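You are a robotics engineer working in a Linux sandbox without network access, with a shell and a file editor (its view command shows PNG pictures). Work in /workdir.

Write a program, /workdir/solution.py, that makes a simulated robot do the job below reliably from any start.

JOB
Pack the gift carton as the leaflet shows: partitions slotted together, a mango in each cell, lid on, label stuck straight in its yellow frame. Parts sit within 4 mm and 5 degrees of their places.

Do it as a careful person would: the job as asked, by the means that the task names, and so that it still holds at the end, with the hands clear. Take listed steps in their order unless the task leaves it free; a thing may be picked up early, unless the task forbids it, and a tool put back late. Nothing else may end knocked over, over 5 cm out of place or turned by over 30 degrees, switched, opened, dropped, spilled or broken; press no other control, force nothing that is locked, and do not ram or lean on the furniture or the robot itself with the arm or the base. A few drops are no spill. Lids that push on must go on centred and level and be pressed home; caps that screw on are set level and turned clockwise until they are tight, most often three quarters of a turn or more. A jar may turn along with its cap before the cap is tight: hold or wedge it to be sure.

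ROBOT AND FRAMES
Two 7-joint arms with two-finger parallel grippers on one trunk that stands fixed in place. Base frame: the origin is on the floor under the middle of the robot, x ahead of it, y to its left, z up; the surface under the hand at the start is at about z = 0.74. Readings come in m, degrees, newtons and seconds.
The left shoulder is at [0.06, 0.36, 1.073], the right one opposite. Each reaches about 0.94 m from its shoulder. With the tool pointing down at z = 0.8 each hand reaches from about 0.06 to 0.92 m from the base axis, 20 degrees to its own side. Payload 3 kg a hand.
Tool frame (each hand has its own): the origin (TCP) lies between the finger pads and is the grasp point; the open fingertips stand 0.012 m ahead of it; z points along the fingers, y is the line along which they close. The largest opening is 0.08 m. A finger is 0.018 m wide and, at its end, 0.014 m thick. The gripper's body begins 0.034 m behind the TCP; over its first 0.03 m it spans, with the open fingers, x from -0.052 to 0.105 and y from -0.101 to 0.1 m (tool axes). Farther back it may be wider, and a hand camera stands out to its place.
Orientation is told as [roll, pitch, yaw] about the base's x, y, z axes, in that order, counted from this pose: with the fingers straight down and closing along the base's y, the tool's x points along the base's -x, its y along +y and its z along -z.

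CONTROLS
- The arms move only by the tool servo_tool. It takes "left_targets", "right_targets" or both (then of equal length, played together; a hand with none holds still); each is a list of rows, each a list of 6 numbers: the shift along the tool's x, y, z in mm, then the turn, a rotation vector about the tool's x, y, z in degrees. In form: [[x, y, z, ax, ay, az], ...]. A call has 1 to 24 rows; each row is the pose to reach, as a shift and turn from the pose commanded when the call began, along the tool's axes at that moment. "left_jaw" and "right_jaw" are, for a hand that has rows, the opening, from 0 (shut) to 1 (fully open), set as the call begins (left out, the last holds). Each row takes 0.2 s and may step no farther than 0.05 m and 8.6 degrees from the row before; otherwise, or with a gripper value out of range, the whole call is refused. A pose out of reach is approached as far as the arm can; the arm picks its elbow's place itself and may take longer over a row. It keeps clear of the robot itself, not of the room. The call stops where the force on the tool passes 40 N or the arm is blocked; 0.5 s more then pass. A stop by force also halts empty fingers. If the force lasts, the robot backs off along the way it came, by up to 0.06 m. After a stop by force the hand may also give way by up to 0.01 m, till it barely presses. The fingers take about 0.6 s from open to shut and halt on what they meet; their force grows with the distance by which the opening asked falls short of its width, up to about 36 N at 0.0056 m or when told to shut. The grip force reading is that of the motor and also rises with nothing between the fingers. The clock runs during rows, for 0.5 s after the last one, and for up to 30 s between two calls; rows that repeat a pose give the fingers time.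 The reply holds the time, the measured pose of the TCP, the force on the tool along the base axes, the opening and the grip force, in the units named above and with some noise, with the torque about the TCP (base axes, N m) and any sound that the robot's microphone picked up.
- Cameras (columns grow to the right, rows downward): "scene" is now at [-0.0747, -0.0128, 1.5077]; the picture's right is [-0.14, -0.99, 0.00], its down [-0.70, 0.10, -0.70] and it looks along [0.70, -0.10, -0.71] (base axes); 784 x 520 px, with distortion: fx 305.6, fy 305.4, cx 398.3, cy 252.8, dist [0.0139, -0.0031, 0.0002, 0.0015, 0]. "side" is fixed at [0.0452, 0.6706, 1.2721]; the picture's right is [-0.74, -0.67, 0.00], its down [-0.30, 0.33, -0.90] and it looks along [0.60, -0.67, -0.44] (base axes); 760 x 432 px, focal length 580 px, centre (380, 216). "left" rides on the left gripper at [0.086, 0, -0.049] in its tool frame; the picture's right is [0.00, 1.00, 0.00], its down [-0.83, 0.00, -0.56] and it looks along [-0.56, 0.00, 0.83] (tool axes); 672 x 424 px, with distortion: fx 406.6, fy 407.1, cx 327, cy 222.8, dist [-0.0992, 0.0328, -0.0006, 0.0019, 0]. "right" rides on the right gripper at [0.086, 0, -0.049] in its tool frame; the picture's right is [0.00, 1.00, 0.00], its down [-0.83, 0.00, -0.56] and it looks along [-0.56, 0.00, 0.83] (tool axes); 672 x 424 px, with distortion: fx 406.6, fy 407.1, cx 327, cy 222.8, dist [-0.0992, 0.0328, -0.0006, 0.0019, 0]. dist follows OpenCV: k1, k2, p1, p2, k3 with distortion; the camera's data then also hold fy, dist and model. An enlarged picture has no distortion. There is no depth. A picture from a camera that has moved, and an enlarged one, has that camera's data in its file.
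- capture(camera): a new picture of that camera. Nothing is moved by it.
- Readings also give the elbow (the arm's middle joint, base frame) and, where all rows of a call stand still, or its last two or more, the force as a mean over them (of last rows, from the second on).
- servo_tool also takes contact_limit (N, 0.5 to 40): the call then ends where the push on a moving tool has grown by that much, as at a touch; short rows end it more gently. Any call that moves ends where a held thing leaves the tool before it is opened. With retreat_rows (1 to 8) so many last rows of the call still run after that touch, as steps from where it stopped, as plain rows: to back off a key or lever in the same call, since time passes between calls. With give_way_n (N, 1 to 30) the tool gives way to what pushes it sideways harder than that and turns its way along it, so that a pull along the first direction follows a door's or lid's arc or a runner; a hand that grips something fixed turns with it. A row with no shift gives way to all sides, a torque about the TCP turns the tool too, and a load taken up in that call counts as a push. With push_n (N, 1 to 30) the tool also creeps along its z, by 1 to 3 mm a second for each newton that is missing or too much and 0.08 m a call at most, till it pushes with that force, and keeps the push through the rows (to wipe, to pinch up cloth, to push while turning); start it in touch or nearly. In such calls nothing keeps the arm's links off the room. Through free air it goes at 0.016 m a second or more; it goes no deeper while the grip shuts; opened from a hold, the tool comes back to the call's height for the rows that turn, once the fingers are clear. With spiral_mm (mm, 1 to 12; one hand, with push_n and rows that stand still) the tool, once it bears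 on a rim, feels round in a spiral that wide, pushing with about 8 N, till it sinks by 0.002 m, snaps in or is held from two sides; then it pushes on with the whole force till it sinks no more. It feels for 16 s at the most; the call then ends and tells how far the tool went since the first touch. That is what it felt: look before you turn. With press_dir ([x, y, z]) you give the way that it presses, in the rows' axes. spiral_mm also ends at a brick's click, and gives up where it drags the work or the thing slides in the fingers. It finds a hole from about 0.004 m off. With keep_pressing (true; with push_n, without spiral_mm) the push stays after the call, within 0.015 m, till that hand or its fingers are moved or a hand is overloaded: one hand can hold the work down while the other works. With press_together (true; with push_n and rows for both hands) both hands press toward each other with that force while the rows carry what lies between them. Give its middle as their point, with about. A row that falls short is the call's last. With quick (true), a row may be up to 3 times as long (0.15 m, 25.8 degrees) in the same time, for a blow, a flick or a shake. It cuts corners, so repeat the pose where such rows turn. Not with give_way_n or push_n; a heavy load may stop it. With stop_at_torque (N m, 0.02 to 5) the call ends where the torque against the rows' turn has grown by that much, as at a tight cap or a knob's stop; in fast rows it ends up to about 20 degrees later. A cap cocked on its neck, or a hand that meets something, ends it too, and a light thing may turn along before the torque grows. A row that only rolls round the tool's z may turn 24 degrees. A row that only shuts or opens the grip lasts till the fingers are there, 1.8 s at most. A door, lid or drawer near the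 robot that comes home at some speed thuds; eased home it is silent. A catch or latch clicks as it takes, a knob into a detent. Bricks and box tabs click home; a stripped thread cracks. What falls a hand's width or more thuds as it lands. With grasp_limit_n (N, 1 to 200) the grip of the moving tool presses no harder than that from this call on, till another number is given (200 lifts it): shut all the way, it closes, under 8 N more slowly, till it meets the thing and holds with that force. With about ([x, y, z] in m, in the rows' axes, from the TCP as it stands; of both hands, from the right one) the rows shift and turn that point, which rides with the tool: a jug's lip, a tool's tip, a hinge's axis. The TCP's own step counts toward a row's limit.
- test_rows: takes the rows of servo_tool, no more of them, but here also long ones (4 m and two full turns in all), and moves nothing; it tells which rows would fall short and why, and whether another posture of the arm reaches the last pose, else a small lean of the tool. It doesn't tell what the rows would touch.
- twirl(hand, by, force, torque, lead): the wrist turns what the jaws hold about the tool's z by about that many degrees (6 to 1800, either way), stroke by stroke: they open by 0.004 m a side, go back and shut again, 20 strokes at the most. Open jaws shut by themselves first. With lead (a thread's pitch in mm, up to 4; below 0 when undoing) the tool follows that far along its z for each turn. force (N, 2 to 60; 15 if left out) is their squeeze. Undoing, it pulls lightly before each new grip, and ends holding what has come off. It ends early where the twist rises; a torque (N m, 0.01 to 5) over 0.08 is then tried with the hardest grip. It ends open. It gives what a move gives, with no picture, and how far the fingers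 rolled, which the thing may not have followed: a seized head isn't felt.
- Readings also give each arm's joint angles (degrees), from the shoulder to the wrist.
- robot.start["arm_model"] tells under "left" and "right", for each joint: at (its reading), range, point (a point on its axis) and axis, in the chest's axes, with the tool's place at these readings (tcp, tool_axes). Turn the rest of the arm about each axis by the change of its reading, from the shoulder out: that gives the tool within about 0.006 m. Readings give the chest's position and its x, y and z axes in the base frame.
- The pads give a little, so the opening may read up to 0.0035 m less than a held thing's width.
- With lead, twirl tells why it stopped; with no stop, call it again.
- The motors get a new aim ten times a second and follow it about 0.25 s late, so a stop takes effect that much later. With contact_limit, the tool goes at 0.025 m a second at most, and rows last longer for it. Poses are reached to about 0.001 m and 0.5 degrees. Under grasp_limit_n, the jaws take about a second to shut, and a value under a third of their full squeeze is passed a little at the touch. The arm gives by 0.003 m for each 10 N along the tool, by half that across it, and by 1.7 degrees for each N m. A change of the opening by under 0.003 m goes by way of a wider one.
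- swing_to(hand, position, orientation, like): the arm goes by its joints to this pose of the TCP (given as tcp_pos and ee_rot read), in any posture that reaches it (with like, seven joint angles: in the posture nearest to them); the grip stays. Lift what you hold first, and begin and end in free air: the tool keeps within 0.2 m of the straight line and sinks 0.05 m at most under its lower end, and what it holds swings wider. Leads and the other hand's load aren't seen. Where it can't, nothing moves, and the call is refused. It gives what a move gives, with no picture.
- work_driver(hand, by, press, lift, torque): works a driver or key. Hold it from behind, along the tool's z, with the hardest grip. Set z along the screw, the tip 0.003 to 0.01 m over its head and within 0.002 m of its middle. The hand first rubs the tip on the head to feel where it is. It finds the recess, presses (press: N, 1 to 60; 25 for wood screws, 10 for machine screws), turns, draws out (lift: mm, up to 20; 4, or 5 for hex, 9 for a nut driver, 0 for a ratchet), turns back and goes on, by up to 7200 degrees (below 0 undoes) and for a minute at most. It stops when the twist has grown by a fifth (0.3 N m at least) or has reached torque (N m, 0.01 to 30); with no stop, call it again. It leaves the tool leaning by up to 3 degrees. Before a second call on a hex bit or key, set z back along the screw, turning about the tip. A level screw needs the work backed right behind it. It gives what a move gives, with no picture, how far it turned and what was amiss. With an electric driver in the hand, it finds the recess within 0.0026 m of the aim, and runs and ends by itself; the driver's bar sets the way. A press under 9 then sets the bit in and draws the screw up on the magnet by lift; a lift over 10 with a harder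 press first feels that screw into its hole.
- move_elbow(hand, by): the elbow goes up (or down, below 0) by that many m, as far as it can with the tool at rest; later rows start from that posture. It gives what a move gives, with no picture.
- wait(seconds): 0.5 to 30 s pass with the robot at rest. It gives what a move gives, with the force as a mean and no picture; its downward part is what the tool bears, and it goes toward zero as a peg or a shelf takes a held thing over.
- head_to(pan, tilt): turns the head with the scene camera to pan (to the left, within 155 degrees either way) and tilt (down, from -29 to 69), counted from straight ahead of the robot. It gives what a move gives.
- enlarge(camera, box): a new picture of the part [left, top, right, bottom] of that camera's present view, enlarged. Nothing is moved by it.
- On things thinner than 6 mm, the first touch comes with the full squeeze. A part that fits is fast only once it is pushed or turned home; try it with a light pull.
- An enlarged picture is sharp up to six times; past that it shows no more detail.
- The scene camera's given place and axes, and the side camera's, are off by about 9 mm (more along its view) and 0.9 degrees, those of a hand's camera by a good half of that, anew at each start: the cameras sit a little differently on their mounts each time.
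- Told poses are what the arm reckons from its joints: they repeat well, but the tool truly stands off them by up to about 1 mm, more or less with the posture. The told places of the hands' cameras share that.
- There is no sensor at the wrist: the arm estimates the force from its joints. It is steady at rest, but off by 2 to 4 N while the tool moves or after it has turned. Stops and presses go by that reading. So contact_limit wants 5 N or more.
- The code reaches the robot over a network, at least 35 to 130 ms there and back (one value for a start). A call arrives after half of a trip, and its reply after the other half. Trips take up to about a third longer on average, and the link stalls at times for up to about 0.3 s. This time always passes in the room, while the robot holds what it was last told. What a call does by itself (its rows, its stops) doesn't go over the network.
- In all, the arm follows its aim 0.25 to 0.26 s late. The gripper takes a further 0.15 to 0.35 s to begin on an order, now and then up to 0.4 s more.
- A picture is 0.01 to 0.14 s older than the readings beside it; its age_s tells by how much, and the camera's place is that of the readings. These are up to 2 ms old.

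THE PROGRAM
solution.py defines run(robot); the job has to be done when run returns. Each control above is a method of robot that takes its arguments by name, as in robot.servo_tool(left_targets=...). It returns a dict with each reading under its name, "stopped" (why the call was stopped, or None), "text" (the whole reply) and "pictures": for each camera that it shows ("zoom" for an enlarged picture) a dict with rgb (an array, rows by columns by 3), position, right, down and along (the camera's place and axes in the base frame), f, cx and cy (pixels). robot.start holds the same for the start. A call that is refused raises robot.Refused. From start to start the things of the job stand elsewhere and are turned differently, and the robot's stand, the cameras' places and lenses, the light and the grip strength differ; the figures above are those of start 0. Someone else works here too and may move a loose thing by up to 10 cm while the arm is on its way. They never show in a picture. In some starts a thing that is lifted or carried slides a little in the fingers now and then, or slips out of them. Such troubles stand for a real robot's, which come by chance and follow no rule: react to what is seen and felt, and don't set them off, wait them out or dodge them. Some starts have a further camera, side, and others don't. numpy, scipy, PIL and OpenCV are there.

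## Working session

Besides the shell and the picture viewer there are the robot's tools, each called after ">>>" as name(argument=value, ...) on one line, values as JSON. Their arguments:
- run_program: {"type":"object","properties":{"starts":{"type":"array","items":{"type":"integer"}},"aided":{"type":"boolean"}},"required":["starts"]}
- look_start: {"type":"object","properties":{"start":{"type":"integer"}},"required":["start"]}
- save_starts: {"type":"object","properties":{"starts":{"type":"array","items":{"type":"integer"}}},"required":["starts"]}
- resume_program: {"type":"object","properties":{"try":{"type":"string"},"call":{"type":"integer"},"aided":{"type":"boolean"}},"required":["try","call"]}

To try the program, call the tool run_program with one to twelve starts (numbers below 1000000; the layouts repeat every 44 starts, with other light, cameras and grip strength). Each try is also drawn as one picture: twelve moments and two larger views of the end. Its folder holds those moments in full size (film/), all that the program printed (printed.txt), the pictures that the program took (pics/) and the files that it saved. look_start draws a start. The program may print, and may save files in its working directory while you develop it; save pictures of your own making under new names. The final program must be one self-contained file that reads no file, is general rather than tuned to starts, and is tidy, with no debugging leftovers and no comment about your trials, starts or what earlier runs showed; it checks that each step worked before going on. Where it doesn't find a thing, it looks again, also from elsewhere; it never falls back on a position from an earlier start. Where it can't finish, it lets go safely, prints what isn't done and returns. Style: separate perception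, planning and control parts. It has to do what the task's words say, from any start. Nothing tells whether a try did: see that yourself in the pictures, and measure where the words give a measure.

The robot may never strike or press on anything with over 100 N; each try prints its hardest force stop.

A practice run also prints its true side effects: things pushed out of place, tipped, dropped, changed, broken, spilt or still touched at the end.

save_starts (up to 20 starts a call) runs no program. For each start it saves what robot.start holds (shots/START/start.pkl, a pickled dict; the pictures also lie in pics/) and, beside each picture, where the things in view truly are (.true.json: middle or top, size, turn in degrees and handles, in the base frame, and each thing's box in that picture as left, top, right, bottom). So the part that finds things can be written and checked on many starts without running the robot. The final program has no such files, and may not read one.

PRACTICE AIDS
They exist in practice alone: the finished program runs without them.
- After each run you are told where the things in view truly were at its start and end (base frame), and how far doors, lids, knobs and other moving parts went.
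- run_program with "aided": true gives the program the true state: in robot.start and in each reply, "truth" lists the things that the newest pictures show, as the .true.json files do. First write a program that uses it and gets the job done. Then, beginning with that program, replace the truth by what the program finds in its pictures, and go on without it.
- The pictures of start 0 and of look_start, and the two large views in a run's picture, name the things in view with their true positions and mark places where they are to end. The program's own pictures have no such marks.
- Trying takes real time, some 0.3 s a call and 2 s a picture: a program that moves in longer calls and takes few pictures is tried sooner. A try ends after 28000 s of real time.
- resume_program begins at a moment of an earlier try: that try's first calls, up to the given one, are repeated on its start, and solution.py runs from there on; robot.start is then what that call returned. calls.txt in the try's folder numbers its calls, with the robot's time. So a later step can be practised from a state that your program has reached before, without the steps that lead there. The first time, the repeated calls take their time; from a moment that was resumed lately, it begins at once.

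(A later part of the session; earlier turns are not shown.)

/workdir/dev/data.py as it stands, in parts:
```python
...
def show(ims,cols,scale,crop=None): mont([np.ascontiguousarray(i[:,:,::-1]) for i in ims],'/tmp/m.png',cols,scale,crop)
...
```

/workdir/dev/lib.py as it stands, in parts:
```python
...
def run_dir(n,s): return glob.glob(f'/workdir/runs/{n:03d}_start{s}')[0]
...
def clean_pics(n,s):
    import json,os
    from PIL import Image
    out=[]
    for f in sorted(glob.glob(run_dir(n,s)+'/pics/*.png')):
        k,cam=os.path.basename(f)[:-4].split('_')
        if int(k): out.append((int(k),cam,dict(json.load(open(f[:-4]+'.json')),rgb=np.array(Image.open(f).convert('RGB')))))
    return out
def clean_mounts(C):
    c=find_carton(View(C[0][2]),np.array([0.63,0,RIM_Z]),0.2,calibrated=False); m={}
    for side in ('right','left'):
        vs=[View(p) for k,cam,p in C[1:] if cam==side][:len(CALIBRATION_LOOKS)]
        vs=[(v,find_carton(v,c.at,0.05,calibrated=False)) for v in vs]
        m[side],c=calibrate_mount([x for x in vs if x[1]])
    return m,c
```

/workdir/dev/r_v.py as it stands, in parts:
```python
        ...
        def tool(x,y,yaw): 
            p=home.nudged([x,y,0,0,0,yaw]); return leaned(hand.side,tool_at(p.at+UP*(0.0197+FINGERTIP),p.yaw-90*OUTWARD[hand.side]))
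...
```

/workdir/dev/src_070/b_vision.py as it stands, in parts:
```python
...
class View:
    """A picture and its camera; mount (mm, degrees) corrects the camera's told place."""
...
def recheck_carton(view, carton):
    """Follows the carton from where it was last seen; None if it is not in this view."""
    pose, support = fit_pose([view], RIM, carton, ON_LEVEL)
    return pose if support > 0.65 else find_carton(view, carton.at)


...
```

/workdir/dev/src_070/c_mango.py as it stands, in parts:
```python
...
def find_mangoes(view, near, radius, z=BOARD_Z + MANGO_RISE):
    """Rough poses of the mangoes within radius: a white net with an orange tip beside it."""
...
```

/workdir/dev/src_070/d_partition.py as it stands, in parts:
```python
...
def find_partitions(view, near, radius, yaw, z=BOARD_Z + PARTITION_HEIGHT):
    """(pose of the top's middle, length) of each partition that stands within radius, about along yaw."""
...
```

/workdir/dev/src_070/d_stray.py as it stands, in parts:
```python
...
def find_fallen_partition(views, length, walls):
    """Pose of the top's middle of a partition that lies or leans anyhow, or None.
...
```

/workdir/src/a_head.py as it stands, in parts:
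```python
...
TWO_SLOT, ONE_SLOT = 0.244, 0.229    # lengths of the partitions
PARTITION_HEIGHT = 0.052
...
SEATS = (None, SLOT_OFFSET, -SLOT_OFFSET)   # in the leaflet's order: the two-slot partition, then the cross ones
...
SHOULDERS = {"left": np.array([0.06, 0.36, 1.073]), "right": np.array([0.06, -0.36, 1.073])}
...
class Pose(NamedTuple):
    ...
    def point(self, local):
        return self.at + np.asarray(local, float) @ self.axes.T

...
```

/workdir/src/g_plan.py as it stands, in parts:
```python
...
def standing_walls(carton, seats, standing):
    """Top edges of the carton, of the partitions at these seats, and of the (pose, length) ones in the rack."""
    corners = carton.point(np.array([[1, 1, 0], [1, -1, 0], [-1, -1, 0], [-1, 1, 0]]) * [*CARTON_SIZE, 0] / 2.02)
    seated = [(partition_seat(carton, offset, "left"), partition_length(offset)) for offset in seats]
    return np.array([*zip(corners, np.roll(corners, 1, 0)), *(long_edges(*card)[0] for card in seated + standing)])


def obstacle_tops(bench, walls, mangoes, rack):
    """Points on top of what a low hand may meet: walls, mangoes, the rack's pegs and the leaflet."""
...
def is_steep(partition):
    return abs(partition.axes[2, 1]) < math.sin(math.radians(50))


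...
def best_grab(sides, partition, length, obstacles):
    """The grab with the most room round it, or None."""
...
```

View /tmp/m.png

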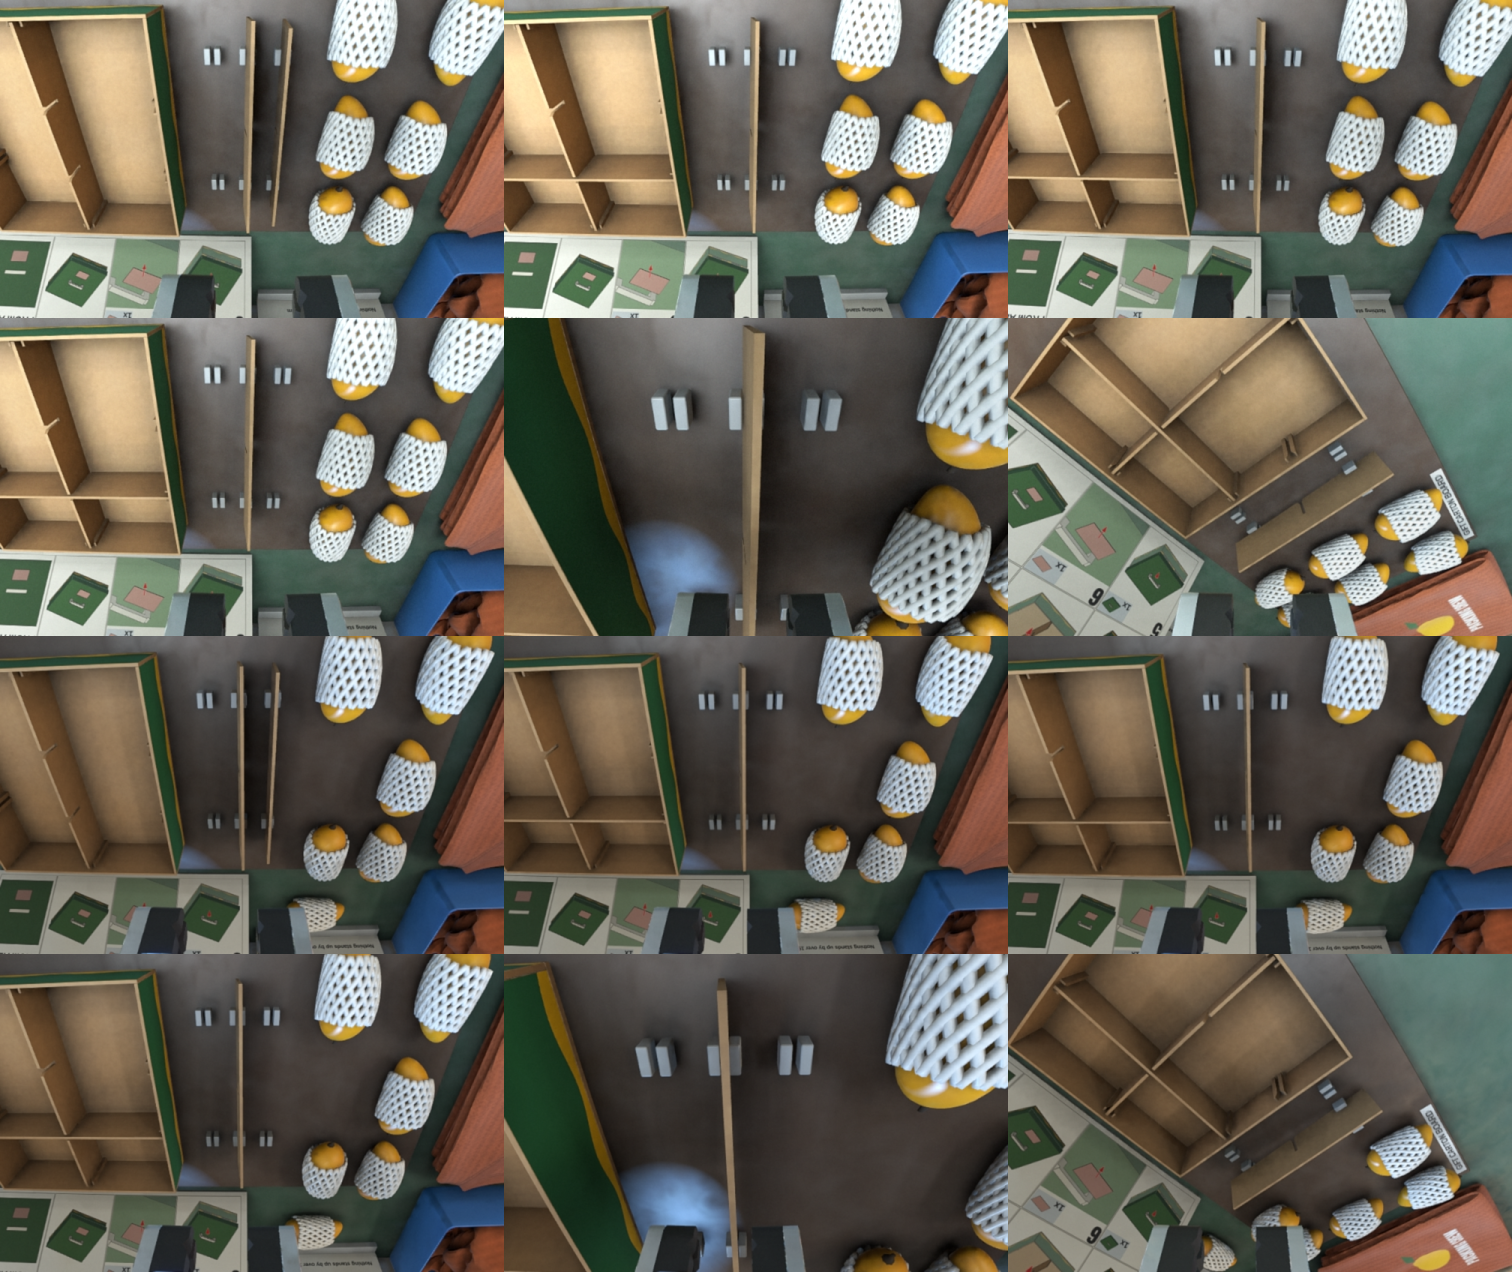

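>>> run_program(starts=[267,270,273,278,281,283,287,293,40,41,42,43])

```text
start 267: the program ran to its end; ended at 721 s after 458 calls; force stops 0; side effects: none; picture: runs/075_start267/film.png
truly, at the start (base frame, m): two-slot partition middle [0.645, 0.055, 0.774], turned 0.0 degrees; one-slot partition middle [0.645, 0.09, 0.774], turned 0.0 degrees; one-slot partition middle [0.645, 0.125, 0.774], turned 0.0 degrees; gift mango middle [0.535, 0.195, 0.773], turned 2.0 degrees; gift mango middle [0.536, 0.294, 0.773], turned 175.0 degrees; gift mango middle [0.434, 0.058, 0.765], turned 133.0 degrees; gift mango middle [0.653, 0.285, 0.773], turned 1.0 degrees; gift mango middle [0.771, 0.205, 0.773], turned -178.0 degrees; gift mango middle [0.77, 0.286, 0.773], turned -4.0 degrees; carton lid middle [0.507, -0.421, 0.774], turned 140.0 degrees; class label middle [0.797, -0.41, 0.808], turned -90.0 degrees; gift carton middle [0.645, -0.11, 0.779], turned -90.0 degrees; folded orange t-shirt middle [0.643, 0.508, 0.769], turned -89.0 degrees; gift carton board middle [0.645, -0.11, 0.774], turned -90.0 degrees; folded orange t-shirt middle [0.637, 0.513, 0.75], turned -91.0 degrees
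truly, at the end (base frame, m): two-slot partition middle [0.646, -0.107, 0.778], turned 0.0 degrees; one-slot partition middle [0.687, -0.108, 0.778], turned -90.0 degrees; one-slot partition middle [0.604, -0.106, 0.778], turned -90.0 degrees; gift mango middle [0.727, -0.166, 0.777], turned -90.0 degrees; gift mango middle [0.644, -0.165, 0.777], turned -89.0 degrees; gift mango middle [0.563, -0.048, 0.776], turned -90.0 degrees; gift mango middle [0.728, -0.049, 0.777], turned -91.0 degrees; gift mango middle [0.562, -0.167, 0.777], turned -90.0 degrees; gift mango middle [0.647, -0.05, 0.777], turned -92.0 degrees; carton lid middle [0.646, -0.108, 0.81], turned -91.0 degrees; class label middle [0.579, -0.107, 0.813], turned -91.0 degrees; folded orange t-shirt middle [0.643, 0.508, 0.769], turned -89.0 degrees; folded orange t-shirt middle [0.637, 0.513, 0.75], turned -91.0 degrees
the far cross partition: it slipped out of the fingers
the lid: it slipped out of the fingers
The label is 0.6 mm and 0.7 degrees off its place.
The carton is packed.

start 270: the program ran to its end; ended at 599 s after 380 calls; force stops 0; side effects: none; picture: runs/075_start270/film.png
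truly, at the start (base frame, m): two-slot partition middle [0.645, 0.105, 0.774], turned 0.0 degrees; one-slot partition middle [0.645, 0.14, 0.774], turned 0.0 degrees; one-slot partition middle [0.645, 0.175, 0.774], turned 0.0 degrees; gift mango middle [0.535, 0.245, 0.773], turned 2.0 degrees; gift mango middle [0.536, 0.344, 0.773], turned 175.0 degrees; gift mango middle [0.65, 0.252, 0.772], turned -4.0 degrees; gift mango middle [0.653, 0.335, 0.773], turned 1.0 degrees; gift mango middle [0.771, 0.255, 0.773], turned -178.0 degrees; gift mango middle [0.77, 0.336, 0.773], turned -4.0 degrees; carton lid middle [0.515, -0.408, 0.774], turned 43.0 degrees; class label middle [0.797, -0.36, 0.808], turned -90.0 degrees; gift carton middle [0.645, -0.06, 0.779], turned -90.0 degrees; gift carton board middle [0.645, -0.06, 0.774], turned -90.0 degrees; folded orange t-shirt middle [0.643, 0.558, 0.769], turned -89.0 degrees; folded orange t-shirt middle [0.637, 0.563, 0.75], turned -91.0 degrees
truly, at the end (base frame, m): two-slot partition middle [0.648, -0.056, 0.778], turned -1.0 degrees; one-slot partition middle [0.689, -0.057, 0.778], turned -91.0 degrees; one-slot partition middle [0.606, -0.056, 0.778], turned -91.0 degrees; gift mango middle [0.726, -0.116, 0.777], turned -90.0 degrees; gift mango middle [0.73, 0.0, 0.777], turned -90.0 degrees; gift mango middle [0.648, 0.002, 0.776], turned -90.0 degrees; gift mango middle [0.643, -0.114, 0.777], turned -90.0 degrees; gift mango middle [0.564, 0.003, 0.777], turned -91.0 degrees; gift mango middle [0.564, -0.113, 0.777], turned -92.0 degrees; carton lid middle [0.648, -0.056, 0.81], turned -91.0 degrees; class label middle [0.581, -0.055, 0.813], turned -91.0 degrees; folded orange t-shirt middle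 [0.643, 0.558, 0.769], turned -89.0 degrees; folded orange t-shirt middle [0.637, 0.563, 0.75], turned -91.0 degrees
The label is 1.5 mm and 0.2 degrees off its place.
The carton is packed.

start 273: the program ran to its end; ended at 589 s after 372 calls; force stops 0; side effects: none; picture: runs/075_start273/film.png
truly, at the start (base frame, m): two-slot partition middle [0.645, 0.105, 0.774], turned 0.0 degrees; one-slot partition middle [0.645, 0.14, 0.774], turned 0.0 degrees; one-slot partition middle [0.645, 0.175, 0.774], turned 0.0 degrees; gift mango middle [0.535, 0.245, 0.773], turned 2.0 degrees; gift mango middle [0.536, 0.344, 0.773], turned 175.0 degrees; gift mango middle [0.65, 0.252, 0.772], turned -4.0 degrees; gift mango middle [0.653, 0.335, 0.773], turned 1.0 degrees; gift mango middle [0.771, 0.255, 0.773], turned -178.0 degrees; gift mango middle [0.77, 0.336, 0.773], turned -4.0 degrees; carton lid middle [0.536, -0.399, 0.774], turned -112.0 degrees; class label middle [0.797, -0.36, 0.808], turned -90.0 degrees; gift carton middle [0.645, -0.06, 0.779], turned -90.0 degrees; gift carton board middle [0.645, -0.06, 0.774], turned -90.0 degrees; folded orange t-shirt middle [0.643, 0.558, 0.769], turned -89.0 degrees; folded orange t-shirt middle [0.637, 0.563, 0.75], turned -91.0 degrees
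truly, at the end (base frame, m): two-slot partition middle [0.645, -0.055, 0.778], turned 0.0 degrees; one-slot partition middle [0.687, -0.056, 0.778], turned -91.0 degrees; one-slot partition middle [0.604, -0.055, 0.778], turned -90.0 degrees; gift mango middle [0.728, -0.114, 0.777], turned -91.0 degrees; gift mango middle [0.728, 0.0, 0.777], turned -92.0 degrees; gift mango middle [0.646, 0.002, 0.776], turned -90.0 degrees; gift mango middle [0.645, -0.114, 0.777], turned -92.0 degrees; gift mango middle [0.562, 0.001, 0.777], turned -91.0 degrees; gift mango middle [0.561, -0.113, 0.777], turned -88.0 degrees; carton lid middle [0.645, -0.054, 0.81], turned -90.0 degrees; class label middle [0.579, -0.05, 0.813], turned -90.0 degrees; folded orange t-shirt middle [0.643, 0.558, 0.769], turned -89.0 degrees; folded orange t-shirt middle [0.637, 0.563, 0.75], turned -91.0 degrees
The label is 3.0 mm and 0.0 degrees off its place.
The carton is packed.

start 278: the program ran to its end; ended at 628 s after 412 calls; force stops 0; side effects: none; picture: runs/075_start278/film.png
truly, at the start (base frame, m): two-slot partition middle [0.645, 0.205, 0.774], turned 0.0 degrees; one-slot partition middle [0.645, 0.24, 0.774], turned 0.0 degrees; one-slot partition middle [0.645, 0.275, 0.774], turned 0.0 degrees; gift mango middle [0.535, 0.345, 0.773], turned 2.0 degrees; gift mango middle [0.536, 0.444, 0.773], turned 175.0 degrees; gift mango middle [0.65, 0.352, 0.772], turned -4.0 degrees; gift mango middle [0.653, 0.435, 0.773], turned 1.0 degrees; gift mango middle [0.771, 0.354, 0.773], turned -178.0 degrees; gift mango middle [0.77, 0.435, 0.773], turned -4.0 degrees; carton lid middle [0.64, -0.338, 0.774], turned -3.0 degrees; class label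 middle [0.797, -0.26, 0.808], turned -90.0 degrees; gift carton middle [0.645, 0.04, 0.779], turned -90.0 degrees; gift carton board middle [0.645, 0.04, 0.774], turned -90.0 degrees; lid middle [0.2, 1.11, 0.96], turned 180.0 degrees; water bottle middle [0.2, 1.11, 0.856], turned 180.0 degrees; enamel mug middle [0.33, 1.1, 0.79], turned 20.0 degrees
truly, at the end (base frame, m): two-slot partition middle [0.645, 0.041, 0.778], turned 0.0 degrees; one-slot partition middle [0.687, 0.041, 0.778], turned -90.0 degrees; one-slot partition middle [0.603, 0.041, 0.778], turned -90.0 degrees; gift mango middle [0.728, -0.018, 0.777], turned -91.0 degrees; gift mango middle [0.729, 0.099, 0.777], turned -92.0 degrees; gift mango middle [0.645, -0.016, 0.776], turned -92.0 degrees; gift mango middle [0.645, 0.096, 0.777], turned -91.0 degrees; gift mango middle [0.562, 0.098, 0.777], turned -91.0 degrees; gift mango middle [0.563, -0.018, 0.777], turned -92.0 degrees; carton lid middle [0.644, 0.042, 0.81], turned -90.0 degrees; class label middle [0.578, 0.041, 0.813], turned -91.0 degrees; folded orange t-shirt middle [0.644, 0.657, 0.769], turned -89.0 degrees; folded orange t-shirt middle [0.638, 0.663, 0.75], turned -91.0 degrees
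the near cross partition: it slipped out of the fingers
The label is 1.3 mm and 0.5 degrees off its place.
The carton is packed.

start 281: the program ran to its end; ended at 462 s after 253 calls; force stops 0; side effects: none; picture: runs/075_start281/film.png
truly, at the start (base frame, m): two-slot partition middle [0.645, 0.005, 0.774], turned 0.0 degrees; one-slot partition middle [0.645, 0.04, 0.774], turned 0.0 degrees; one-slot partition middle [0.645, 0.075, 0.774], turned 0.0 degrees; gift mango middle [0.535, 0.145, 0.773], turned 2.0 degrees; gift mango middle [0.536, 0.244, 0.773], turned 175.0 degrees; gift mango middle [0.65, 0.152, 0.772], turned -4.0 degrees; gift mango middle [0.653, 0.235, 0.773], turned 1.0 degrees; gift mango middle [0.771, 0.154, 0.773], turned -178.0 degrees; gift mango middle [0.77, 0.235, 0.773], turned -4.0 degrees; carton lid middle [0.519, -0.509, 0.773], turned -119.0 degrees; class label middle [0.797, -0.46, 0.808], turned -90.0 degrees; gift carton middle [0.645, -0.16, 0.779], turned -90.0 degrees; gift carton board middle [0.645, -0.16, 0.774], turned -90.0 degrees; folded orange t-shirt middle [0.644, 0.457, 0.769], turned -89.0 degrees; folded orange t-shirt middle [0.638, 0.463, 0.75], turned -91.0 degrees; gift carton leaflet middle [0.948, -0.184, 0.873], turned -90.0 degrees
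truly, at the end (base frame, m): two-slot partition middle [0.639, -0.158, 0.778], turned 1.0 degrees; one-slot partition middle [0.629, -0.08, 0.791], turned 27.0 degrees; one-slot partition middle [0.645, 0.075, 0.774], turned 0.0 degrees; gift mango middle [0.535, 0.145, 0.773], turned 2.0 degrees; gift mango middle [0.536, 0.244, 0.773], turned 175.0 degrees; gift mango middle [0.65, 0.152, 0.772], turned -4.0 degrees; gift mango middle [0.653, 0.235, 0.773], turned 1.0 degrees; gift mango middle [0.771, 0.154, 0.773], turned -178.0 degrees; gift mango middle [0.77, 0.235, 0.773], turned -4.0 degrees; carton lid middle [0.519, -0.509, 0.773], turned -119.0 degrees; class label middle [0.797, -0.46, 0.808], turned -90.0 degrees; folded orange t-shirt middle [0.644, 0.457, 0.769], turned -89.0 degrees; folded orange t-shirt middle [0.638, 0.463, 0.75], turned -91.0 degrees
the far cross partition: it slipped out of the fingers
the far cross partition: it slipped out of the fingers
the far cross partition: the fingers did not close on it
the far cross partition: the fingers did not close on it
the far cross partition: the fingers did not close on it
the far cross partition: the fingers did not close on it
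the far cross partition: the fingers did not close on it
the far cross partition: the fingers did not close on it
the far cross partition: the fingers did not close on it
Not done: the far cross partition, the near cross partition, a mango in each cell, centring the mangoes, the lid, the label

start 283: the program ran to its end; ended at 567 s after 389 calls; force stops 0; side effects: none; picture: runs/075_start283/film.png
truly, at the start (base frame, m): two-slot partition middle [0.645, 0.155, 0.774], turned 0.0 degrees; one-slot partition middle [0.645, 0.19, 0.774], turned 0.0 degrees; one-slot partition middle [0.645, 0.225, 0.774], turned 0.0 degrees; gift mango middle [0.535, 0.295, 0.773], turned 2.0 degrees; gift mango middle [0.536, 0.394, 0.773], turned 175.0 degrees; gift mango middle [0.65, 0.302, 0.772], turned -4.0 degrees; gift mango middle [0.653, 0.385, 0.773], turned 1.0 degrees; gift mango middle [0.771, 0.305, 0.773], turned -178.0 degrees; gift mango middle [0.77, 0.386, 0.773], turned -4.0 degrees; carton lid middle [0.555, -0.313, 0.774], turned -158.0 degrees; class label middle [0.797, -0.31, 0.808], turned -90.0 degrees; gift carton middle [0.645, -0.01, 0.779], turned -90.0 degrees; gift carton board middle [0.645, -0.01, 0.774], turned -90.0 degrees; folded orange t-shirt middle [0.643, 0.608, 0.769], turned -89.0 degrees; folded orange t-shirt middle [0.637, 0.613, 0.75], turned -91.0 degrees
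truly, at the end (base frame, m): two-slot partition middle [0.645, -0.008, 0.778], turned 0.0 degrees; one-slot partition middle [0.687, -0.009, 0.778], turned -90.0 degrees; one-slot partition middle [0.604, -0.009, 0.778], turned -90.0 degrees; gift mango middle [0.726, -0.069, 0.777], turned -90.0 degrees; gift mango middle [0.729, 0.049, 0.777], turned -92.0 degrees; gift mango middle [0.646, 0.05, 0.776], turned -90.0 degrees; gift mango middle [0.646, -0.067, 0.777], turned -92.0 degrees; gift mango middle [0.562, 0.049, 0.777], turned -92.0 degrees; gift mango middle [0.56, -0.065, 0.777], turned -88.0 degrees; carton lid middle [0.646, -0.008, 0.81], turned -90.0 degrees; class label middle [0.581, -0.007, 0.813], turned -90.0 degrees; folded orange t-shirt middle [0.643, 0.608, 0.769], turned -89.0 degrees; folded orange t-shirt middle [0.637, 0.613, 0.75], turned -91.0 degrees
the lid: it slipped out of the fingers
The label is 1.3 mm and 0.7 degrees off its place.
The carton is packed.

start 287: the program ran to its end; ended at 685 s after 431 calls; force stops 0; side effects: none; picture: runs/075_start287/film.png
truly, at the start (base frame, m): two-slot partition middle [0.695, 0.055, 0.774], turned 0.0 degrees; one-slot partition middle [0.695, 0.09, 0.774], turned 0.0 degrees; one-slot partition middle [0.695, 0.125, 0.774], turned 0.0 degrees; gift mango middle [0.585, 0.195, 0.773], turned 2.0 degrees; gift mango middle [0.586, 0.294, 0.773], turned 175.0 degrees; gift mango middle [0.483, -0.029, 0.765], turned -69.0 degrees; gift mango middle [0.703, 0.285, 0.773], turned 1.0 degrees; gift mango middle [0.821, 0.204, 0.773], turned -178.0 degrees; gift mango middle [0.82, 0.285, 0.773], turned -4.0 degrees; carton lid middle [0.611, -0.441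, 0.774], turned 130.0 degrees; class label middle [0.847, -0.41, 0.808], turned -90.0 degrees; gift carton middle [0.695, -0.11, 0.779], turned -90.0 degrees; gift carton board middle [0.695, -0.11, 0.774], turned -90.0 degrees
truly, at the end (base frame, m): two-slot partition middle [0.694, -0.109, 0.778], turned 0.0 degrees; one-slot partition middle [0.735, -0.108, 0.778], turned 90.0 degrees; one-slot partition middle [0.652, -0.108, 0.778], turned -90.0 degrees; gift mango middle [0.778, -0.17, 0.777], turned -90.0 degrees; gift mango middle [0.776, -0.051, 0.777], turned -87.0 degrees; gift mango middle [0.613, -0.05, 0.777], turned -92.0 degrees; gift mango middle [0.612, -0.166, 0.777], turned -89.0 degrees; gift mango middle [0.694, -0.168, 0.777], turned -87.0 degrees; gift mango middle [0.694, -0.049, 0.777], turned -90.0 degrees; carton lid middle [0.696, -0.108, 0.81], turned -90.0 degrees; class label middle [0.631, -0.107, 0.813], turned -92.0 degrees; folded orange t-shirt middle [0.694, 0.507, 0.769], turned -89.0 degrees; folded orange t-shirt middle [0.688, 0.513, 0.75], turned -91.0 degrees
a mango in each cell: the mango is not where it was
The label is 1.3 mm and 1.5 degrees off its place.
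The carton is packed.

start 293: the program ran to its end; ended at 641 s after 432 calls; force stops 0; side effects: none; picture: runs/075_start293/film.png
truly, at the start (base frame, m): two-slot partition middle [0.695, 0.205, 0.774], turned 0.0 degrees; one-slot partition middle [0.695, 0.24, 0.774], turned 0.0 degrees; one-slot partition middle [0.695, 0.275, 0.774], turned 0.0 degrees; gift mango middle [0.585, 0.345, 0.773], turned 2.0 degrees; gift mango middle [0.586, 0.444, 0.773], turned 175.0 degrees; gift mango middle [0.7, 0.352, 0.772], turned -4.0 degrees; gift mango middle [0.703, 0.435, 0.773], turned 1.0 degrees; gift mango middle [0.821, 0.355, 0.773], turned -178.0 degrees; gift mango middle [0.82, 0.436, 0.773], turned -4.0 degrees; carton lid middle [0.635, -0.283, 0.774], turned 89.0 degrees; class label middle [0.847, -0.26, 0.808], turned -90.0 degrees; gift carton middle [0.695, 0.04, 0.779], turned -90.0 degrees; gift carton board middle [0.695, 0.04, 0.774], turned -90.0 degrees; folded orange t-shirt middle [0.693, 0.658, 0.769], turned -89.0 degrees; folded orange t-shirt middle [0.687, 0.663, 0.75], turned -91.0 degrees; gift carton leaflet middle [0.985, 0.04, 0.873], turned -90.0 degrees
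truly, at the end (base frame, m): two-slot partition middle [0.695, 0.042, 0.778], turned 0.0 degrees; one-slot partition middle [0.736, 0.043, 0.778], turned -90.0 degrees; one-slot partition middle [0.654, 0.041, 0.778], turned -89.0 degrees; gift mango middle [0.781, -0.015, 0.777], turned -89.0 degrees; gift mango middle [0.778, 0.101, 0.777], turned -91.0 degrees; gift mango middle [0.696, -0.014, 0.776], turned -89.0 degrees; gift mango middle [0.695, 0.1, 0.777], turned -91.0 degrees; gift mango middle [0.611, 0.1, 0.777], turned -90.0 degrees; gift mango middle [0.613, -0.016, 0.777], turned -91.0 degrees; carton lid middle [0.694, 0.044, 0.81], turned -90.0 degrees; class label middle [0.629, 0.042, 0.813], turned -90.0 degrees; folded orange t-shirt middle [0.693, 0.658, 0.769], turned -89.0 degrees; folded orange t-shirt middle [0.687, 0.663, 0.75], turned -91.0 degrees
the far cross partition: it slipped out of the fingers
the near cross partition: it slipped out of the fingers
The label is 1.5 mm and 0.1 degrees off its place.
The carton is packed.

start 40: the program ran to its end; ended at 481 s after 330 calls; force stops 0; side effects: none; picture: runs/075_start40/film.png
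truly, at the start (base frame, m): two-slot partition middle [0.645, 0.105, 0.774], turned 0.0 degrees; one-slot partition middle [0.645, 0.14, 0.774], turned 0.0 degrees; one-slot partition middle [0.645, 0.175, 0.774], turned 0.0 degrees; gift mango middle [0.535, 0.245, 0.773], turned 2.0 degrees; gift mango middle [0.536, 0.344, 0.773], turned 175.0 degrees; gift mango middle [0.65, 0.252, 0.772], turned -4.0 degrees; gift mango middle [0.653, 0.335, 0.773], turned 1.0 degrees; gift mango middle [0.771, 0.254, 0.773], turned -178.0 degrees; gift mango middle [0.77, 0.335, 0.773], turned -4.0 degrees; carton lid middle [0.539, -0.358, 0.774], turned -173.0 degrees; class label middle [0.797, -0.36, 0.808], turned -90.0 degrees; gift carton middle [0.645, -0.06, 0.779], turned -90.0 degrees; gift carton board middle [0.645, -0.06, 0.774], turned -90.0 degrees; folded orange t-shirt middle [0.644, 0.557, 0.769], turned -89.0 degrees; folded orange t-shirt middle [0.638, 0.563, 0.75], turned -91.0 degrees
truly, at the end (base frame, m): two-slot partition middle [0.644, -0.059, 0.778], turned 0.0 degrees; one-slot partition middle [0.686, -0.059, 0.778], turned -90.0 degrees; one-slot partition middle [0.603, -0.058, 0.778], turned -90.0 degrees; gift mango middle [0.728, -0.118, 0.777], turned -90.0 degrees; gift mango middle [0.729, 0.0, 0.777], turned -89.0 degrees; gift mango middle [0.644, -0.001, 0.776], turned -89.0 degrees; gift mango middle [0.645, -0.118, 0.777], turned -90.0 degrees; gift mango middle [0.561, -0.001, 0.777], turned -91.0 degrees; gift mango middle [0.562, -0.118, 0.777], turned -90.0 degrees; carton lid middle [0.645, -0.058, 0.81], turned -90.0 degrees; class label middle [0.58, -0.058, 0.813], turned -90.0 degrees; folded orange t-shirt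 middle [0.644, 0.557, 0.769], turned -89.0 degrees; folded orange t-shirt middle [0.638, 0.563, 0.75], turned -91.0 degrees
The label is 1.0 mm and 0.2 degrees off its place.
The carton is packed.

start 41: the program ran to its end; ended at 579 s after 393 calls; force stops 0; side effects: none; picture: runs/075_start41/film.png
truly, at the start (base frame, m): two-slot partition middle [0.695, 0.205, 0.774], turned 0.0 degrees; one-slot partition middle [0.695, 0.24, 0.774], turned 0.0 degrees; one-slot partition middle [0.695, 0.275, 0.774], turned 0.0 degrees; gift mango middle [0.585, 0.345, 0.773], turned 2.0 degrees; gift mango middle [0.586, 0.444, 0.773], turned 175.0 degrees; gift mango middle [0.7, 0.352, 0.772], turned -4.0 degrees; gift mango middle [0.703, 0.435, 0.773], turned 1.0 degrees; gift mango middle [0.821, 0.354, 0.773], turned -178.0 degrees; gift mango middle [0.82, 0.435, 0.773], turned -4.0 degrees; carton lid middle [0.672, -0.327, 0.774], turned -170.0 degrees; class label middle [0.847, -0.26, 0.808], turned -90.0 degrees; gift carton middle [0.695, 0.04, 0.779], turned -90.0 degrees; gift carton board middle [0.695, 0.04, 0.774], turned -90.0 degrees
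truly, at the end (base frame, m): two-slot partition middle [0.692, 0.041, 0.778], turned 0.0 degrees; one-slot partition middle [0.733, 0.041, 0.778], turned -90.0 degrees; one-slot partition middle [0.651, 0.04, 0.778], turned -90.0 degrees; gift mango middle [0.774, -0.019, 0.777], turned -93.0 degrees; gift mango middle [0.774, 0.098, 0.777], turned -91.0 degrees; gift mango middle [0.692, -0.018, 0.776], turned -89.0 degrees; gift mango middle [0.691, 0.097, 0.777], turned -91.0 degrees; gift mango middle [0.607, 0.099, 0.777], turned -90.0 degrees; gift mango middle [0.608, -0.019, 0.777], turned -92.0 degrees; carton lid middle [0.692, 0.042, 0.81], turned -90.0 degrees; class label middle [0.626, 0.042, 0.813], turned -90.0 degrees; folded orange t-shirt middle [0.694, 0.657, 0.769], turned -89.0 degrees; folded orange t-shirt middle [0.688, 0.663, 0.75], turned -91.0 degrees
The label is 0.4 mm and 0.3 degrees off its place.
The carton is packed.

start 42: the program ran to its end; ended at 550 s after 373 calls; force stops 0; side effects: none; picture: runs/075_start42/film.png
truly, at the start (base frame, m): two-slot partition middle [0.645, 0.155, 0.774], turned 0.0 degrees; one-slot partition middle [0.645, 0.19, 0.774], turned 0.0 degrees; one-slot partition middle [0.645, 0.225, 0.774], turned 0.0 degrees; gift mango middle [0.535, 0.295, 0.773], turned 2.0 degrees; gift mango middle [0.536, 0.394, 0.773], turned 175.0 degrees; gift mango middle [0.9, 0.302, 0.765], turned -83.0 degrees; gift mango middle [0.653, 0.385, 0.773], turned 1.0 degrees; gift mango middle [0.771, 0.304, 0.773], turned -178.0 degrees; gift mango middle [0.77, 0.385, 0.773], turned -4.0 degrees; carton lid middle [0.555, -0.326, 0.774], turned -32.0 degrees; class label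 middle [0.797, -0.31, 0.808], turned -90.0 degrees; gift carton middle [0.645, -0.01, 0.779], turned -90.0 degrees; gift carton board middle [0.645, -0.01, 0.774], turned -90.0 degrees; folded orange t-shirt middle [0.644, 0.607, 0.769], turned -89.0 degrees
truly, at the end (base frame, m): two-slot partition middle [0.645, -0.008, 0.778], turned 0.0 degrees; one-slot partition middle [0.687, -0.008, 0.778], turned -90.0 degrees; one-slot partition middle [0.604, -0.008, 0.778], turned -90.0 degrees; gift mango middle [0.728, -0.066, 0.777], turned -89.0 degrees; gift mango middle [0.727, 0.051, 0.777], turned -90.0 degrees; gift mango middle [0.562, 0.051, 0.776], turned -89.0 degrees; gift mango middle [0.644, -0.066, 0.777], turned -92.0 degrees; gift mango middle [0.561, -0.066, 0.777], turned -91.0 degrees; gift mango middle [0.645, 0.051, 0.777], turned -92.0 degrees; carton lid middle [0.644, -0.009, 0.81], turned -90.0 degrees; class label middle [0.577, -0.008, 0.813], turned -90.0 degrees; folded orange t-shirt middle [0.644, 0.607, 0.769], turned -89.0 degrees; folded orange t-shirt middle [0.638, 0.613, 0.75], turned -91.0 degrees
The label is 0.7 mm and 0.0 degrees off its place.
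The carton is packed.

start 43: the program ran to its end; ended at 673 s after 428 calls; force stops 0; side effects: none; picture: runs/075_start43/film.png
truly, at the start (base frame, m): two-slot partition middle [0.695, 0.105, 0.774], turned 0.0 degrees; one-slot partition middle [0.695, 0.14, 0.774], turned 0.0 degrees; one-slot partition middle [0.695, 0.175, 0.774], turned 0.0 degrees; gift mango middle [0.585, 0.245, 0.773], turned 2.0 degrees; gift mango middle [0.586, 0.344, 0.773], turned 175.0 degrees; gift mango middle [0.7, 0.252, 0.772], turned -4.0 degrees; gift mango middle [0.703, 0.335, 0.773], turned 1.0 degrees; gift mango middle [0.821, 0.254, 0.773], turned -178.0 degrees; gift mango middle [0.82, 0.335, 0.773], turned -4.0 degrees; carton lid middle [0.615, -0.436, 0.773], turned 12.0 degrees; class label middle [0.847, -0.36, 0.808], turned -90.0 degrees; gift carton middle [0.695, -0.06, 0.779], turned -90.0 degrees; gift carton board middle [0.695, -0.06, 0.774], turned -90.0 degrees
truly, at the end (base frame, m): two-slot partition middle [0.694, -0.058, 0.778], turned 0.0 degrees; one-slot partition middle [0.735, -0.059, 0.778], turned -90.0 degrees; one-slot partition middle [0.653, -0.059, 0.778], turned -90.0 degrees; gift mango middle [0.775, -0.116, 0.777], turned -88.0 degrees; gift mango middle [0.779, 0.0, 0.777], turned -93.0 degrees; gift mango middle [0.694, -0.115, 0.776], turned -90.0 degrees; gift mango middle [0.694, 0.0, 0.777], turned -92.0 degrees; gift mango middle [0.61, 0.0, 0.777], turned -91.0 degrees; gift mango middle [0.611, -0.117, 0.777], turned -91.0 degrees; carton lid middle [0.694, -0.059, 0.81], turned -90.0 degrees; class label middle [0.629, -0.057, 0.813], turned -91.0 degrees; folded orange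 t-shirt middle [0.694, 0.557, 0.769], turned -89.0 degrees; folded orange t-shirt middle [0.688, 0.563, 0.75], turned -91.0 degrees
The label is 1.1 mm and 0.5 degrees off its place.
The carton is packed.
```

```bash
cd /workdir/dev; cp -r ../src src_075; cp ../solution.py solution_075.py; python - <<'E'
from lib import *
C=clean_pics(75,281); calls=[int(l.split()[0]) for l in open(run_dir(75,281)+'/calls.txt') if 'capture' in l]
print([(c,k,cam[0]) for c,(k,cam,p) in zip(calls,C)][14:50])
show([p['rgb'] for k,cam,p in C[19:35]],4,.58)
E
sed -n '/^def best_grab/,/^def best_shove/p' ../src/g_plan.py | head -40;  sed -n '/^class Grab/,/^def best_grab/p' ../src/g_plan.py
```

```text
[(41, 52, 'l'), (49, 62, 'l'), (53, 68, 'r'), (56, 71, 'r'), (68, 86, 'r'), (72, 91, 'l'), (76, 96, 'r'), (79, 100, 'r'), (85, 107, 'r'), (92, 115, 'r'), (95, 118, 'r'), (101, 125, 'r'), (105, 130, 'l'), (107, 132, 'l'), (109, 135, 'l'), (111, 137, 'l'), (113, 139, 'l'), (123, 151, 'r'), (127, 156, 'l'), (129, 158, 'l'), (131, 160, 'l'), (133, 162, 'l'), (135, 164, 'l'), (145, 176, 'r'), (149, 180, 'l'), (151, 183, 'l'), (153, 185, 'l'), (155, 187, 'l'), (157, 189, 'l'), (167, 201, 'r'), (171, 205, 'l'), (173, 207, 'l'), (175, 209, 'l'), (177, 212, 'l'), (179, 214, 'l'), (189, 225, 'r')]
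def best_grab(sides, partition, length, obstacles):
    """The grab with the most room round it, or None."""
    def room(grab):
        return min(clearance(grab.tool, grab.opening, grab.width, obstacles), 0.006) + (grab.opening - grab.width) / 2

    if is_steep(partition) and partition.axes[2, 2] < 0:
        return None
    insets = PINCH_INSETS if is_steep(partition) else SPAN_INSETS
    grabs = [grab_at(side, partition.nudged([0, 0, 0, 0, 0, flip]), length, inset, play)
             for side in sides for inset in insets for flip in (0, 180) for play in (0.008, 0.005)]
    grabs = [grab for grab in grabs if within_range(grab.side, grab.tool)
             and clearance(grab.tool, grab.opening, grab.width, obstacles) > 0.002]
    return max(grabs, key=lambda grab: (grab.side == sides[0], round(room(grab), 3)), default=None)


def best_shove(partition, length, obstacles, homeward):
class Grab(NamedTuple):
    """A way to grip a fallen partition."""
    side: str
    tool: Pose
    opening: float
    width: float        # to which the fingers will shut
    partition: Pose     # x toward the end that is gripped
    inset: float        # from that end


def is_steep(partition):
    return abs(partition.axes[2, 1]) < math.sin(math.radians(50))


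def grab_at(side, partition, length, inset, play):
    """A steep partition is pinched by its top; a flat one is spanned from edge to edge."""
    along, normal, up = partition.axes.T
    if is_steep(partition):
        across = unit(np.cross(UP, along))
        upright = Pose(partition.at, np.transpose([along, across, np.cross(along, across)]))
        slant = (PARTITION_GRIP[1] + FINGERTIP) * (up @ across) / (up @ upright.axes[:, 2])
        tool = partition_grip(upright.shifted(-across * slant / 2), length, inset)
        return Grab(side, tool, abs(slant) + PARTITION_THICKNESS + 2 * play, 0.0, partition, inset)
    edges = partition.point([[length / 2 - inset, 0, z] for z in (0, -PARTITION_HEIGHT)])
    tool = tool_at(at_height(edges.mean(0), edges[:, 2].min() + FINGERTIP - 0.005), partition.yaw + 180)
    width = np.ptp(tool.local(edges)[:, 1])
    return Grab(side, tool, width + 2 * play, width, partition, inset)


def best_grab(sides, partition, length, obstacles):
```

View /tmp/m.png

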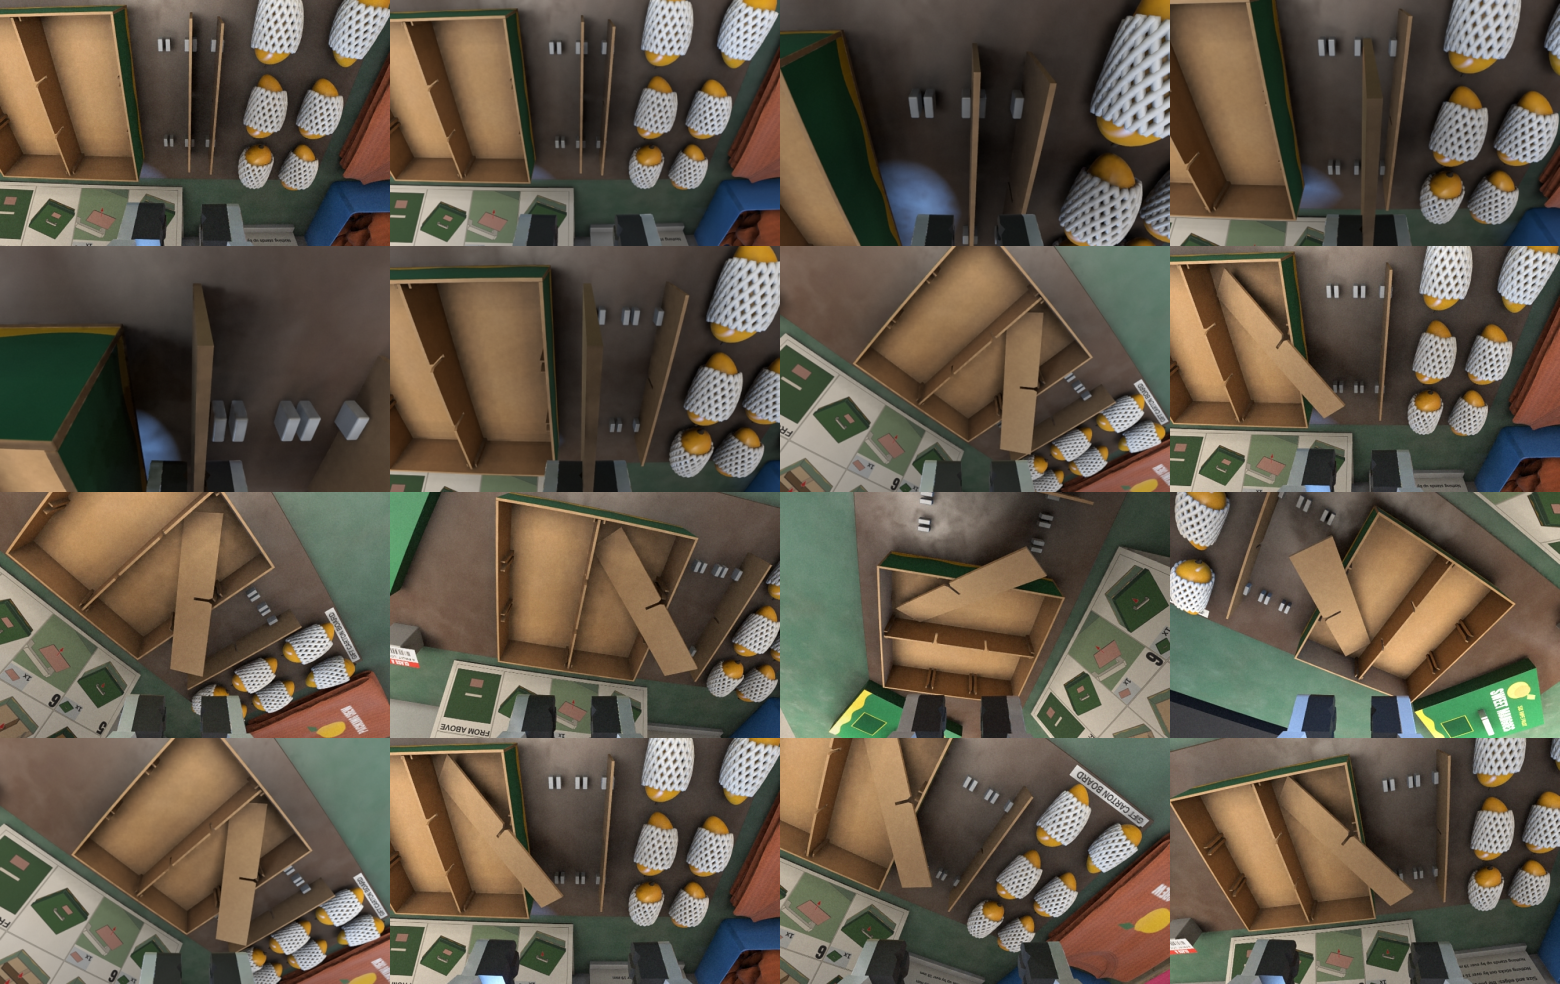

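```bash
cd /workdir/dev; sed -n 97,124p ../runs/075_start281/calls.txt | tr '\n' ';'; python - <<'E'
from lib import *
C=clean_pics(75,281); m,c=clean_mounts(C); pickle.dump((m,c.at,c.yaw),open('/tmp/m281.pkl','wb'))
D={k:View(p,m[cam]) for k,cam,p in C}
for rk,ks in ((130,(132,135,137,139)),(156,(158,160,162,164)),(180,(183,185,187,189))):
    views=[D[k] for k in ks]; c2=recheck_carton(views[1],c) or c
    standing=[(p,l) for p,l in find_partitions(D[rk],c.point([0,.2,-.02]),.09,c.yaw)]
    walls=standing_walls(c2,SEATS[:1],standing)
    f=find_fallen_partition(views,ONE_SLOT,walls)
    print('\n',c2.at*1000,'top',f.at*1000,'mid',f.point([0,0,-PARTITION_HEIGHT/2])*1000,'yaw',f.yaw,'\n',f.axes.T,is_steep(f))
    mangoes=[x for v in (D[rk],*views[2:]) for x in find_mangoes(v,c.point([0,.07,-.03]),.33)]
    g=best_grab(list(SHOULDERS),f,ONE_SLOT,obstacle_tops(c,walls,mangoes,None))
    print(g and (g.side,g.tool.at*1000,g.tool.yaw,g.opening,g.width,g.inset,g.partition.point([[ONE_SLOT/2-g.inset,0,z] for z in (0,-PARTITION_HEIGHT)])*1000))
E
sed -n '/    def hand_over/,/    def slot_in/p' ../src/h_control.py | head -24; sed -n '/^def handover/,/^def [a-z]*_/p' ../src/g_plan.py | head -30; sed -n '/^def clearance/,/^class Grab/p' ../src/g_plan.py
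```

```text
97 154.2 s servo_tool;98 157.2 s servo_tool;99 158.4 s swing_to;100 160.8 s servo_tool;101 160.9 s capture;102 163.3 s servo_tool;103 164.2 s swing_to;104 167.5 s servo_tool;105 167.6 s capture;106 170.6 s servo_tool;107 170.7 s capture;108 172.7 s servo_tool;109 172.8 s capture;110 176.0 s servo_tool;111 176.1 s capture;112 178.9 s servo_tool;113 179.0 s capture;114 186.2 s servo_tool;115 187.4 s servo_tool;116 190.4 s servo_tool;117 192.6 s servo_tool;118 194.1 s servo_tool;119 195.5 s servo_tool;120 199.9 s servo_tool;121 201.5 s swing_to;122 204.1 s servo_tool;123 204.2 s capture;124 206.8 s servo_tool;
 [ 643.21 -161.48  810.  ] top [647.59 -83.73 791.77] mid [628.36 -68.91 801.07] yaw 44.439444373809756 
 [[ 0.67  0.66  0.34]
 [ 0.04 -0.49  0.87]
 [ 0.74 -0.57 -0.36]] False
    def hand_over(self, grab, length):
        """Lifts a flat partition by its edges for the other hand to pinch; returns that hand and its inset."""
        giver = self.use(grab.side)
        taker = next(hand for hand in self.hands.values() if hand is not giver)
        giver.travel(grab.tool.shifted(UP * 0.05), opening=grab.opening)
        require(giver.feel(grab.tool, 6) < 0.008, "the fingers met something on their way down")
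        giver.shut(20, (grab.width - 0.012, grab.width + 0.008))
        offer, pinch, inset = handover(grab, giver.tool.inverse().then(grab.partition), length)
        giver.rise(step=0.015)
        giver.rise(offer.at[2])
        giver.go(offer, 0.03)
        taker.go(pinch.nudged([0, 0, -60, 0, 0, 0]), opening=0.036)
        require(taker.feel(pinch, 8) < 0.004, "the other hand met something")
        taker.shut(200, (PARTITION_WIDTHS[0], 0.02))
        taker.taken_at = partition_grip(squaring_lane(self.rack), length, inset)
        giver.release(0.02)
        giver.go(giver.tool.nudged([0, 0, -70, 0, 0, 0]), 0.02)
        self.use(taker.side).go(tool_at(pinch.at, yaw_and_lean(taker.side, pinch)[0]))
        return taker, inset

    def slot_in(self, hand, held, offset, length, wary):
def handover(grab, held, length):
    """Tool poses of the hand that spans a partition and of the one that is to pinch it, and the pinch's inset.

    The two lean equally toward each other, each with its camera at an end of the partition.
    """
    giver = held.inverse()
    back = unit(giver.axes[:, 2] * [0, -1, -1])
    up, left = unit(back + UP), unit(back - UP) * OUTWARD[grab.side]
    partition = Pose(HANDOVER_POINT, np.array([np.cross(left, up), left, up]))
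    inset = min(PARTITION_GRIP[0], length - grab.inset - 0.125)
    return partition.then(giver), partition_grip(partition.nudged([0, 0, 0, 0, 0, 180]), length, inset), inset


def cell_pose(carton, cell):
def handover_spots(carton):
    """Patches of table in front of the board that both hands reach."""
    return [Pose.level(at_height(carton.point([-0.24, y, 0]), TABLE_Z), carton.yaw) for y in (0, 0.08, -0.08)]


def lid_seat(carton):
def clearance(tool, opening, width, obstacles):
    """How near an upright gripper comes to the obstacles while it shuts from the opening to the width."""
    x, y, z = tool.local(obstacles).T
    y = np.abs(y)
    thickness = 0.014 + 0.27 * (FINGERTIP - z)
    fingers = [np.abs(x) - 0.01, width / 2 - y, y - opening / 2 - thickness, z - FINGERTIP]
    body = [np.abs(x) - 0.034, y - 0.102, z + 0.034]
    camera = [np.abs(x - 0.07) - 0.036, y - 0.03, z + 0.034]
    return min(np.max(part, 0).min() for part in (fingers, body, camera))


def within_range(side, tool):
    return (stretch(side, tool) < REACH + 0.005
            and abs(yaw_and_lean(side, tool)[0] - easy_yaw(side, tool.at)) < WRIST_RANGE)


class Grab(NamedTuple):Traceback (most recent call last):
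  File "<stdin>", line 11, in <module>
  File "/workdir/src/g_plan.py", line 153, in obstacle_tops
    pegs = [rack.point([[x, y, PEG_HEIGHT - PARTITION_HEIGHT] for y in (0.008, -0.078)])
            ^^^^^^^^^^
AttributeError: 'NoneType' object has no attribute 'point'
```

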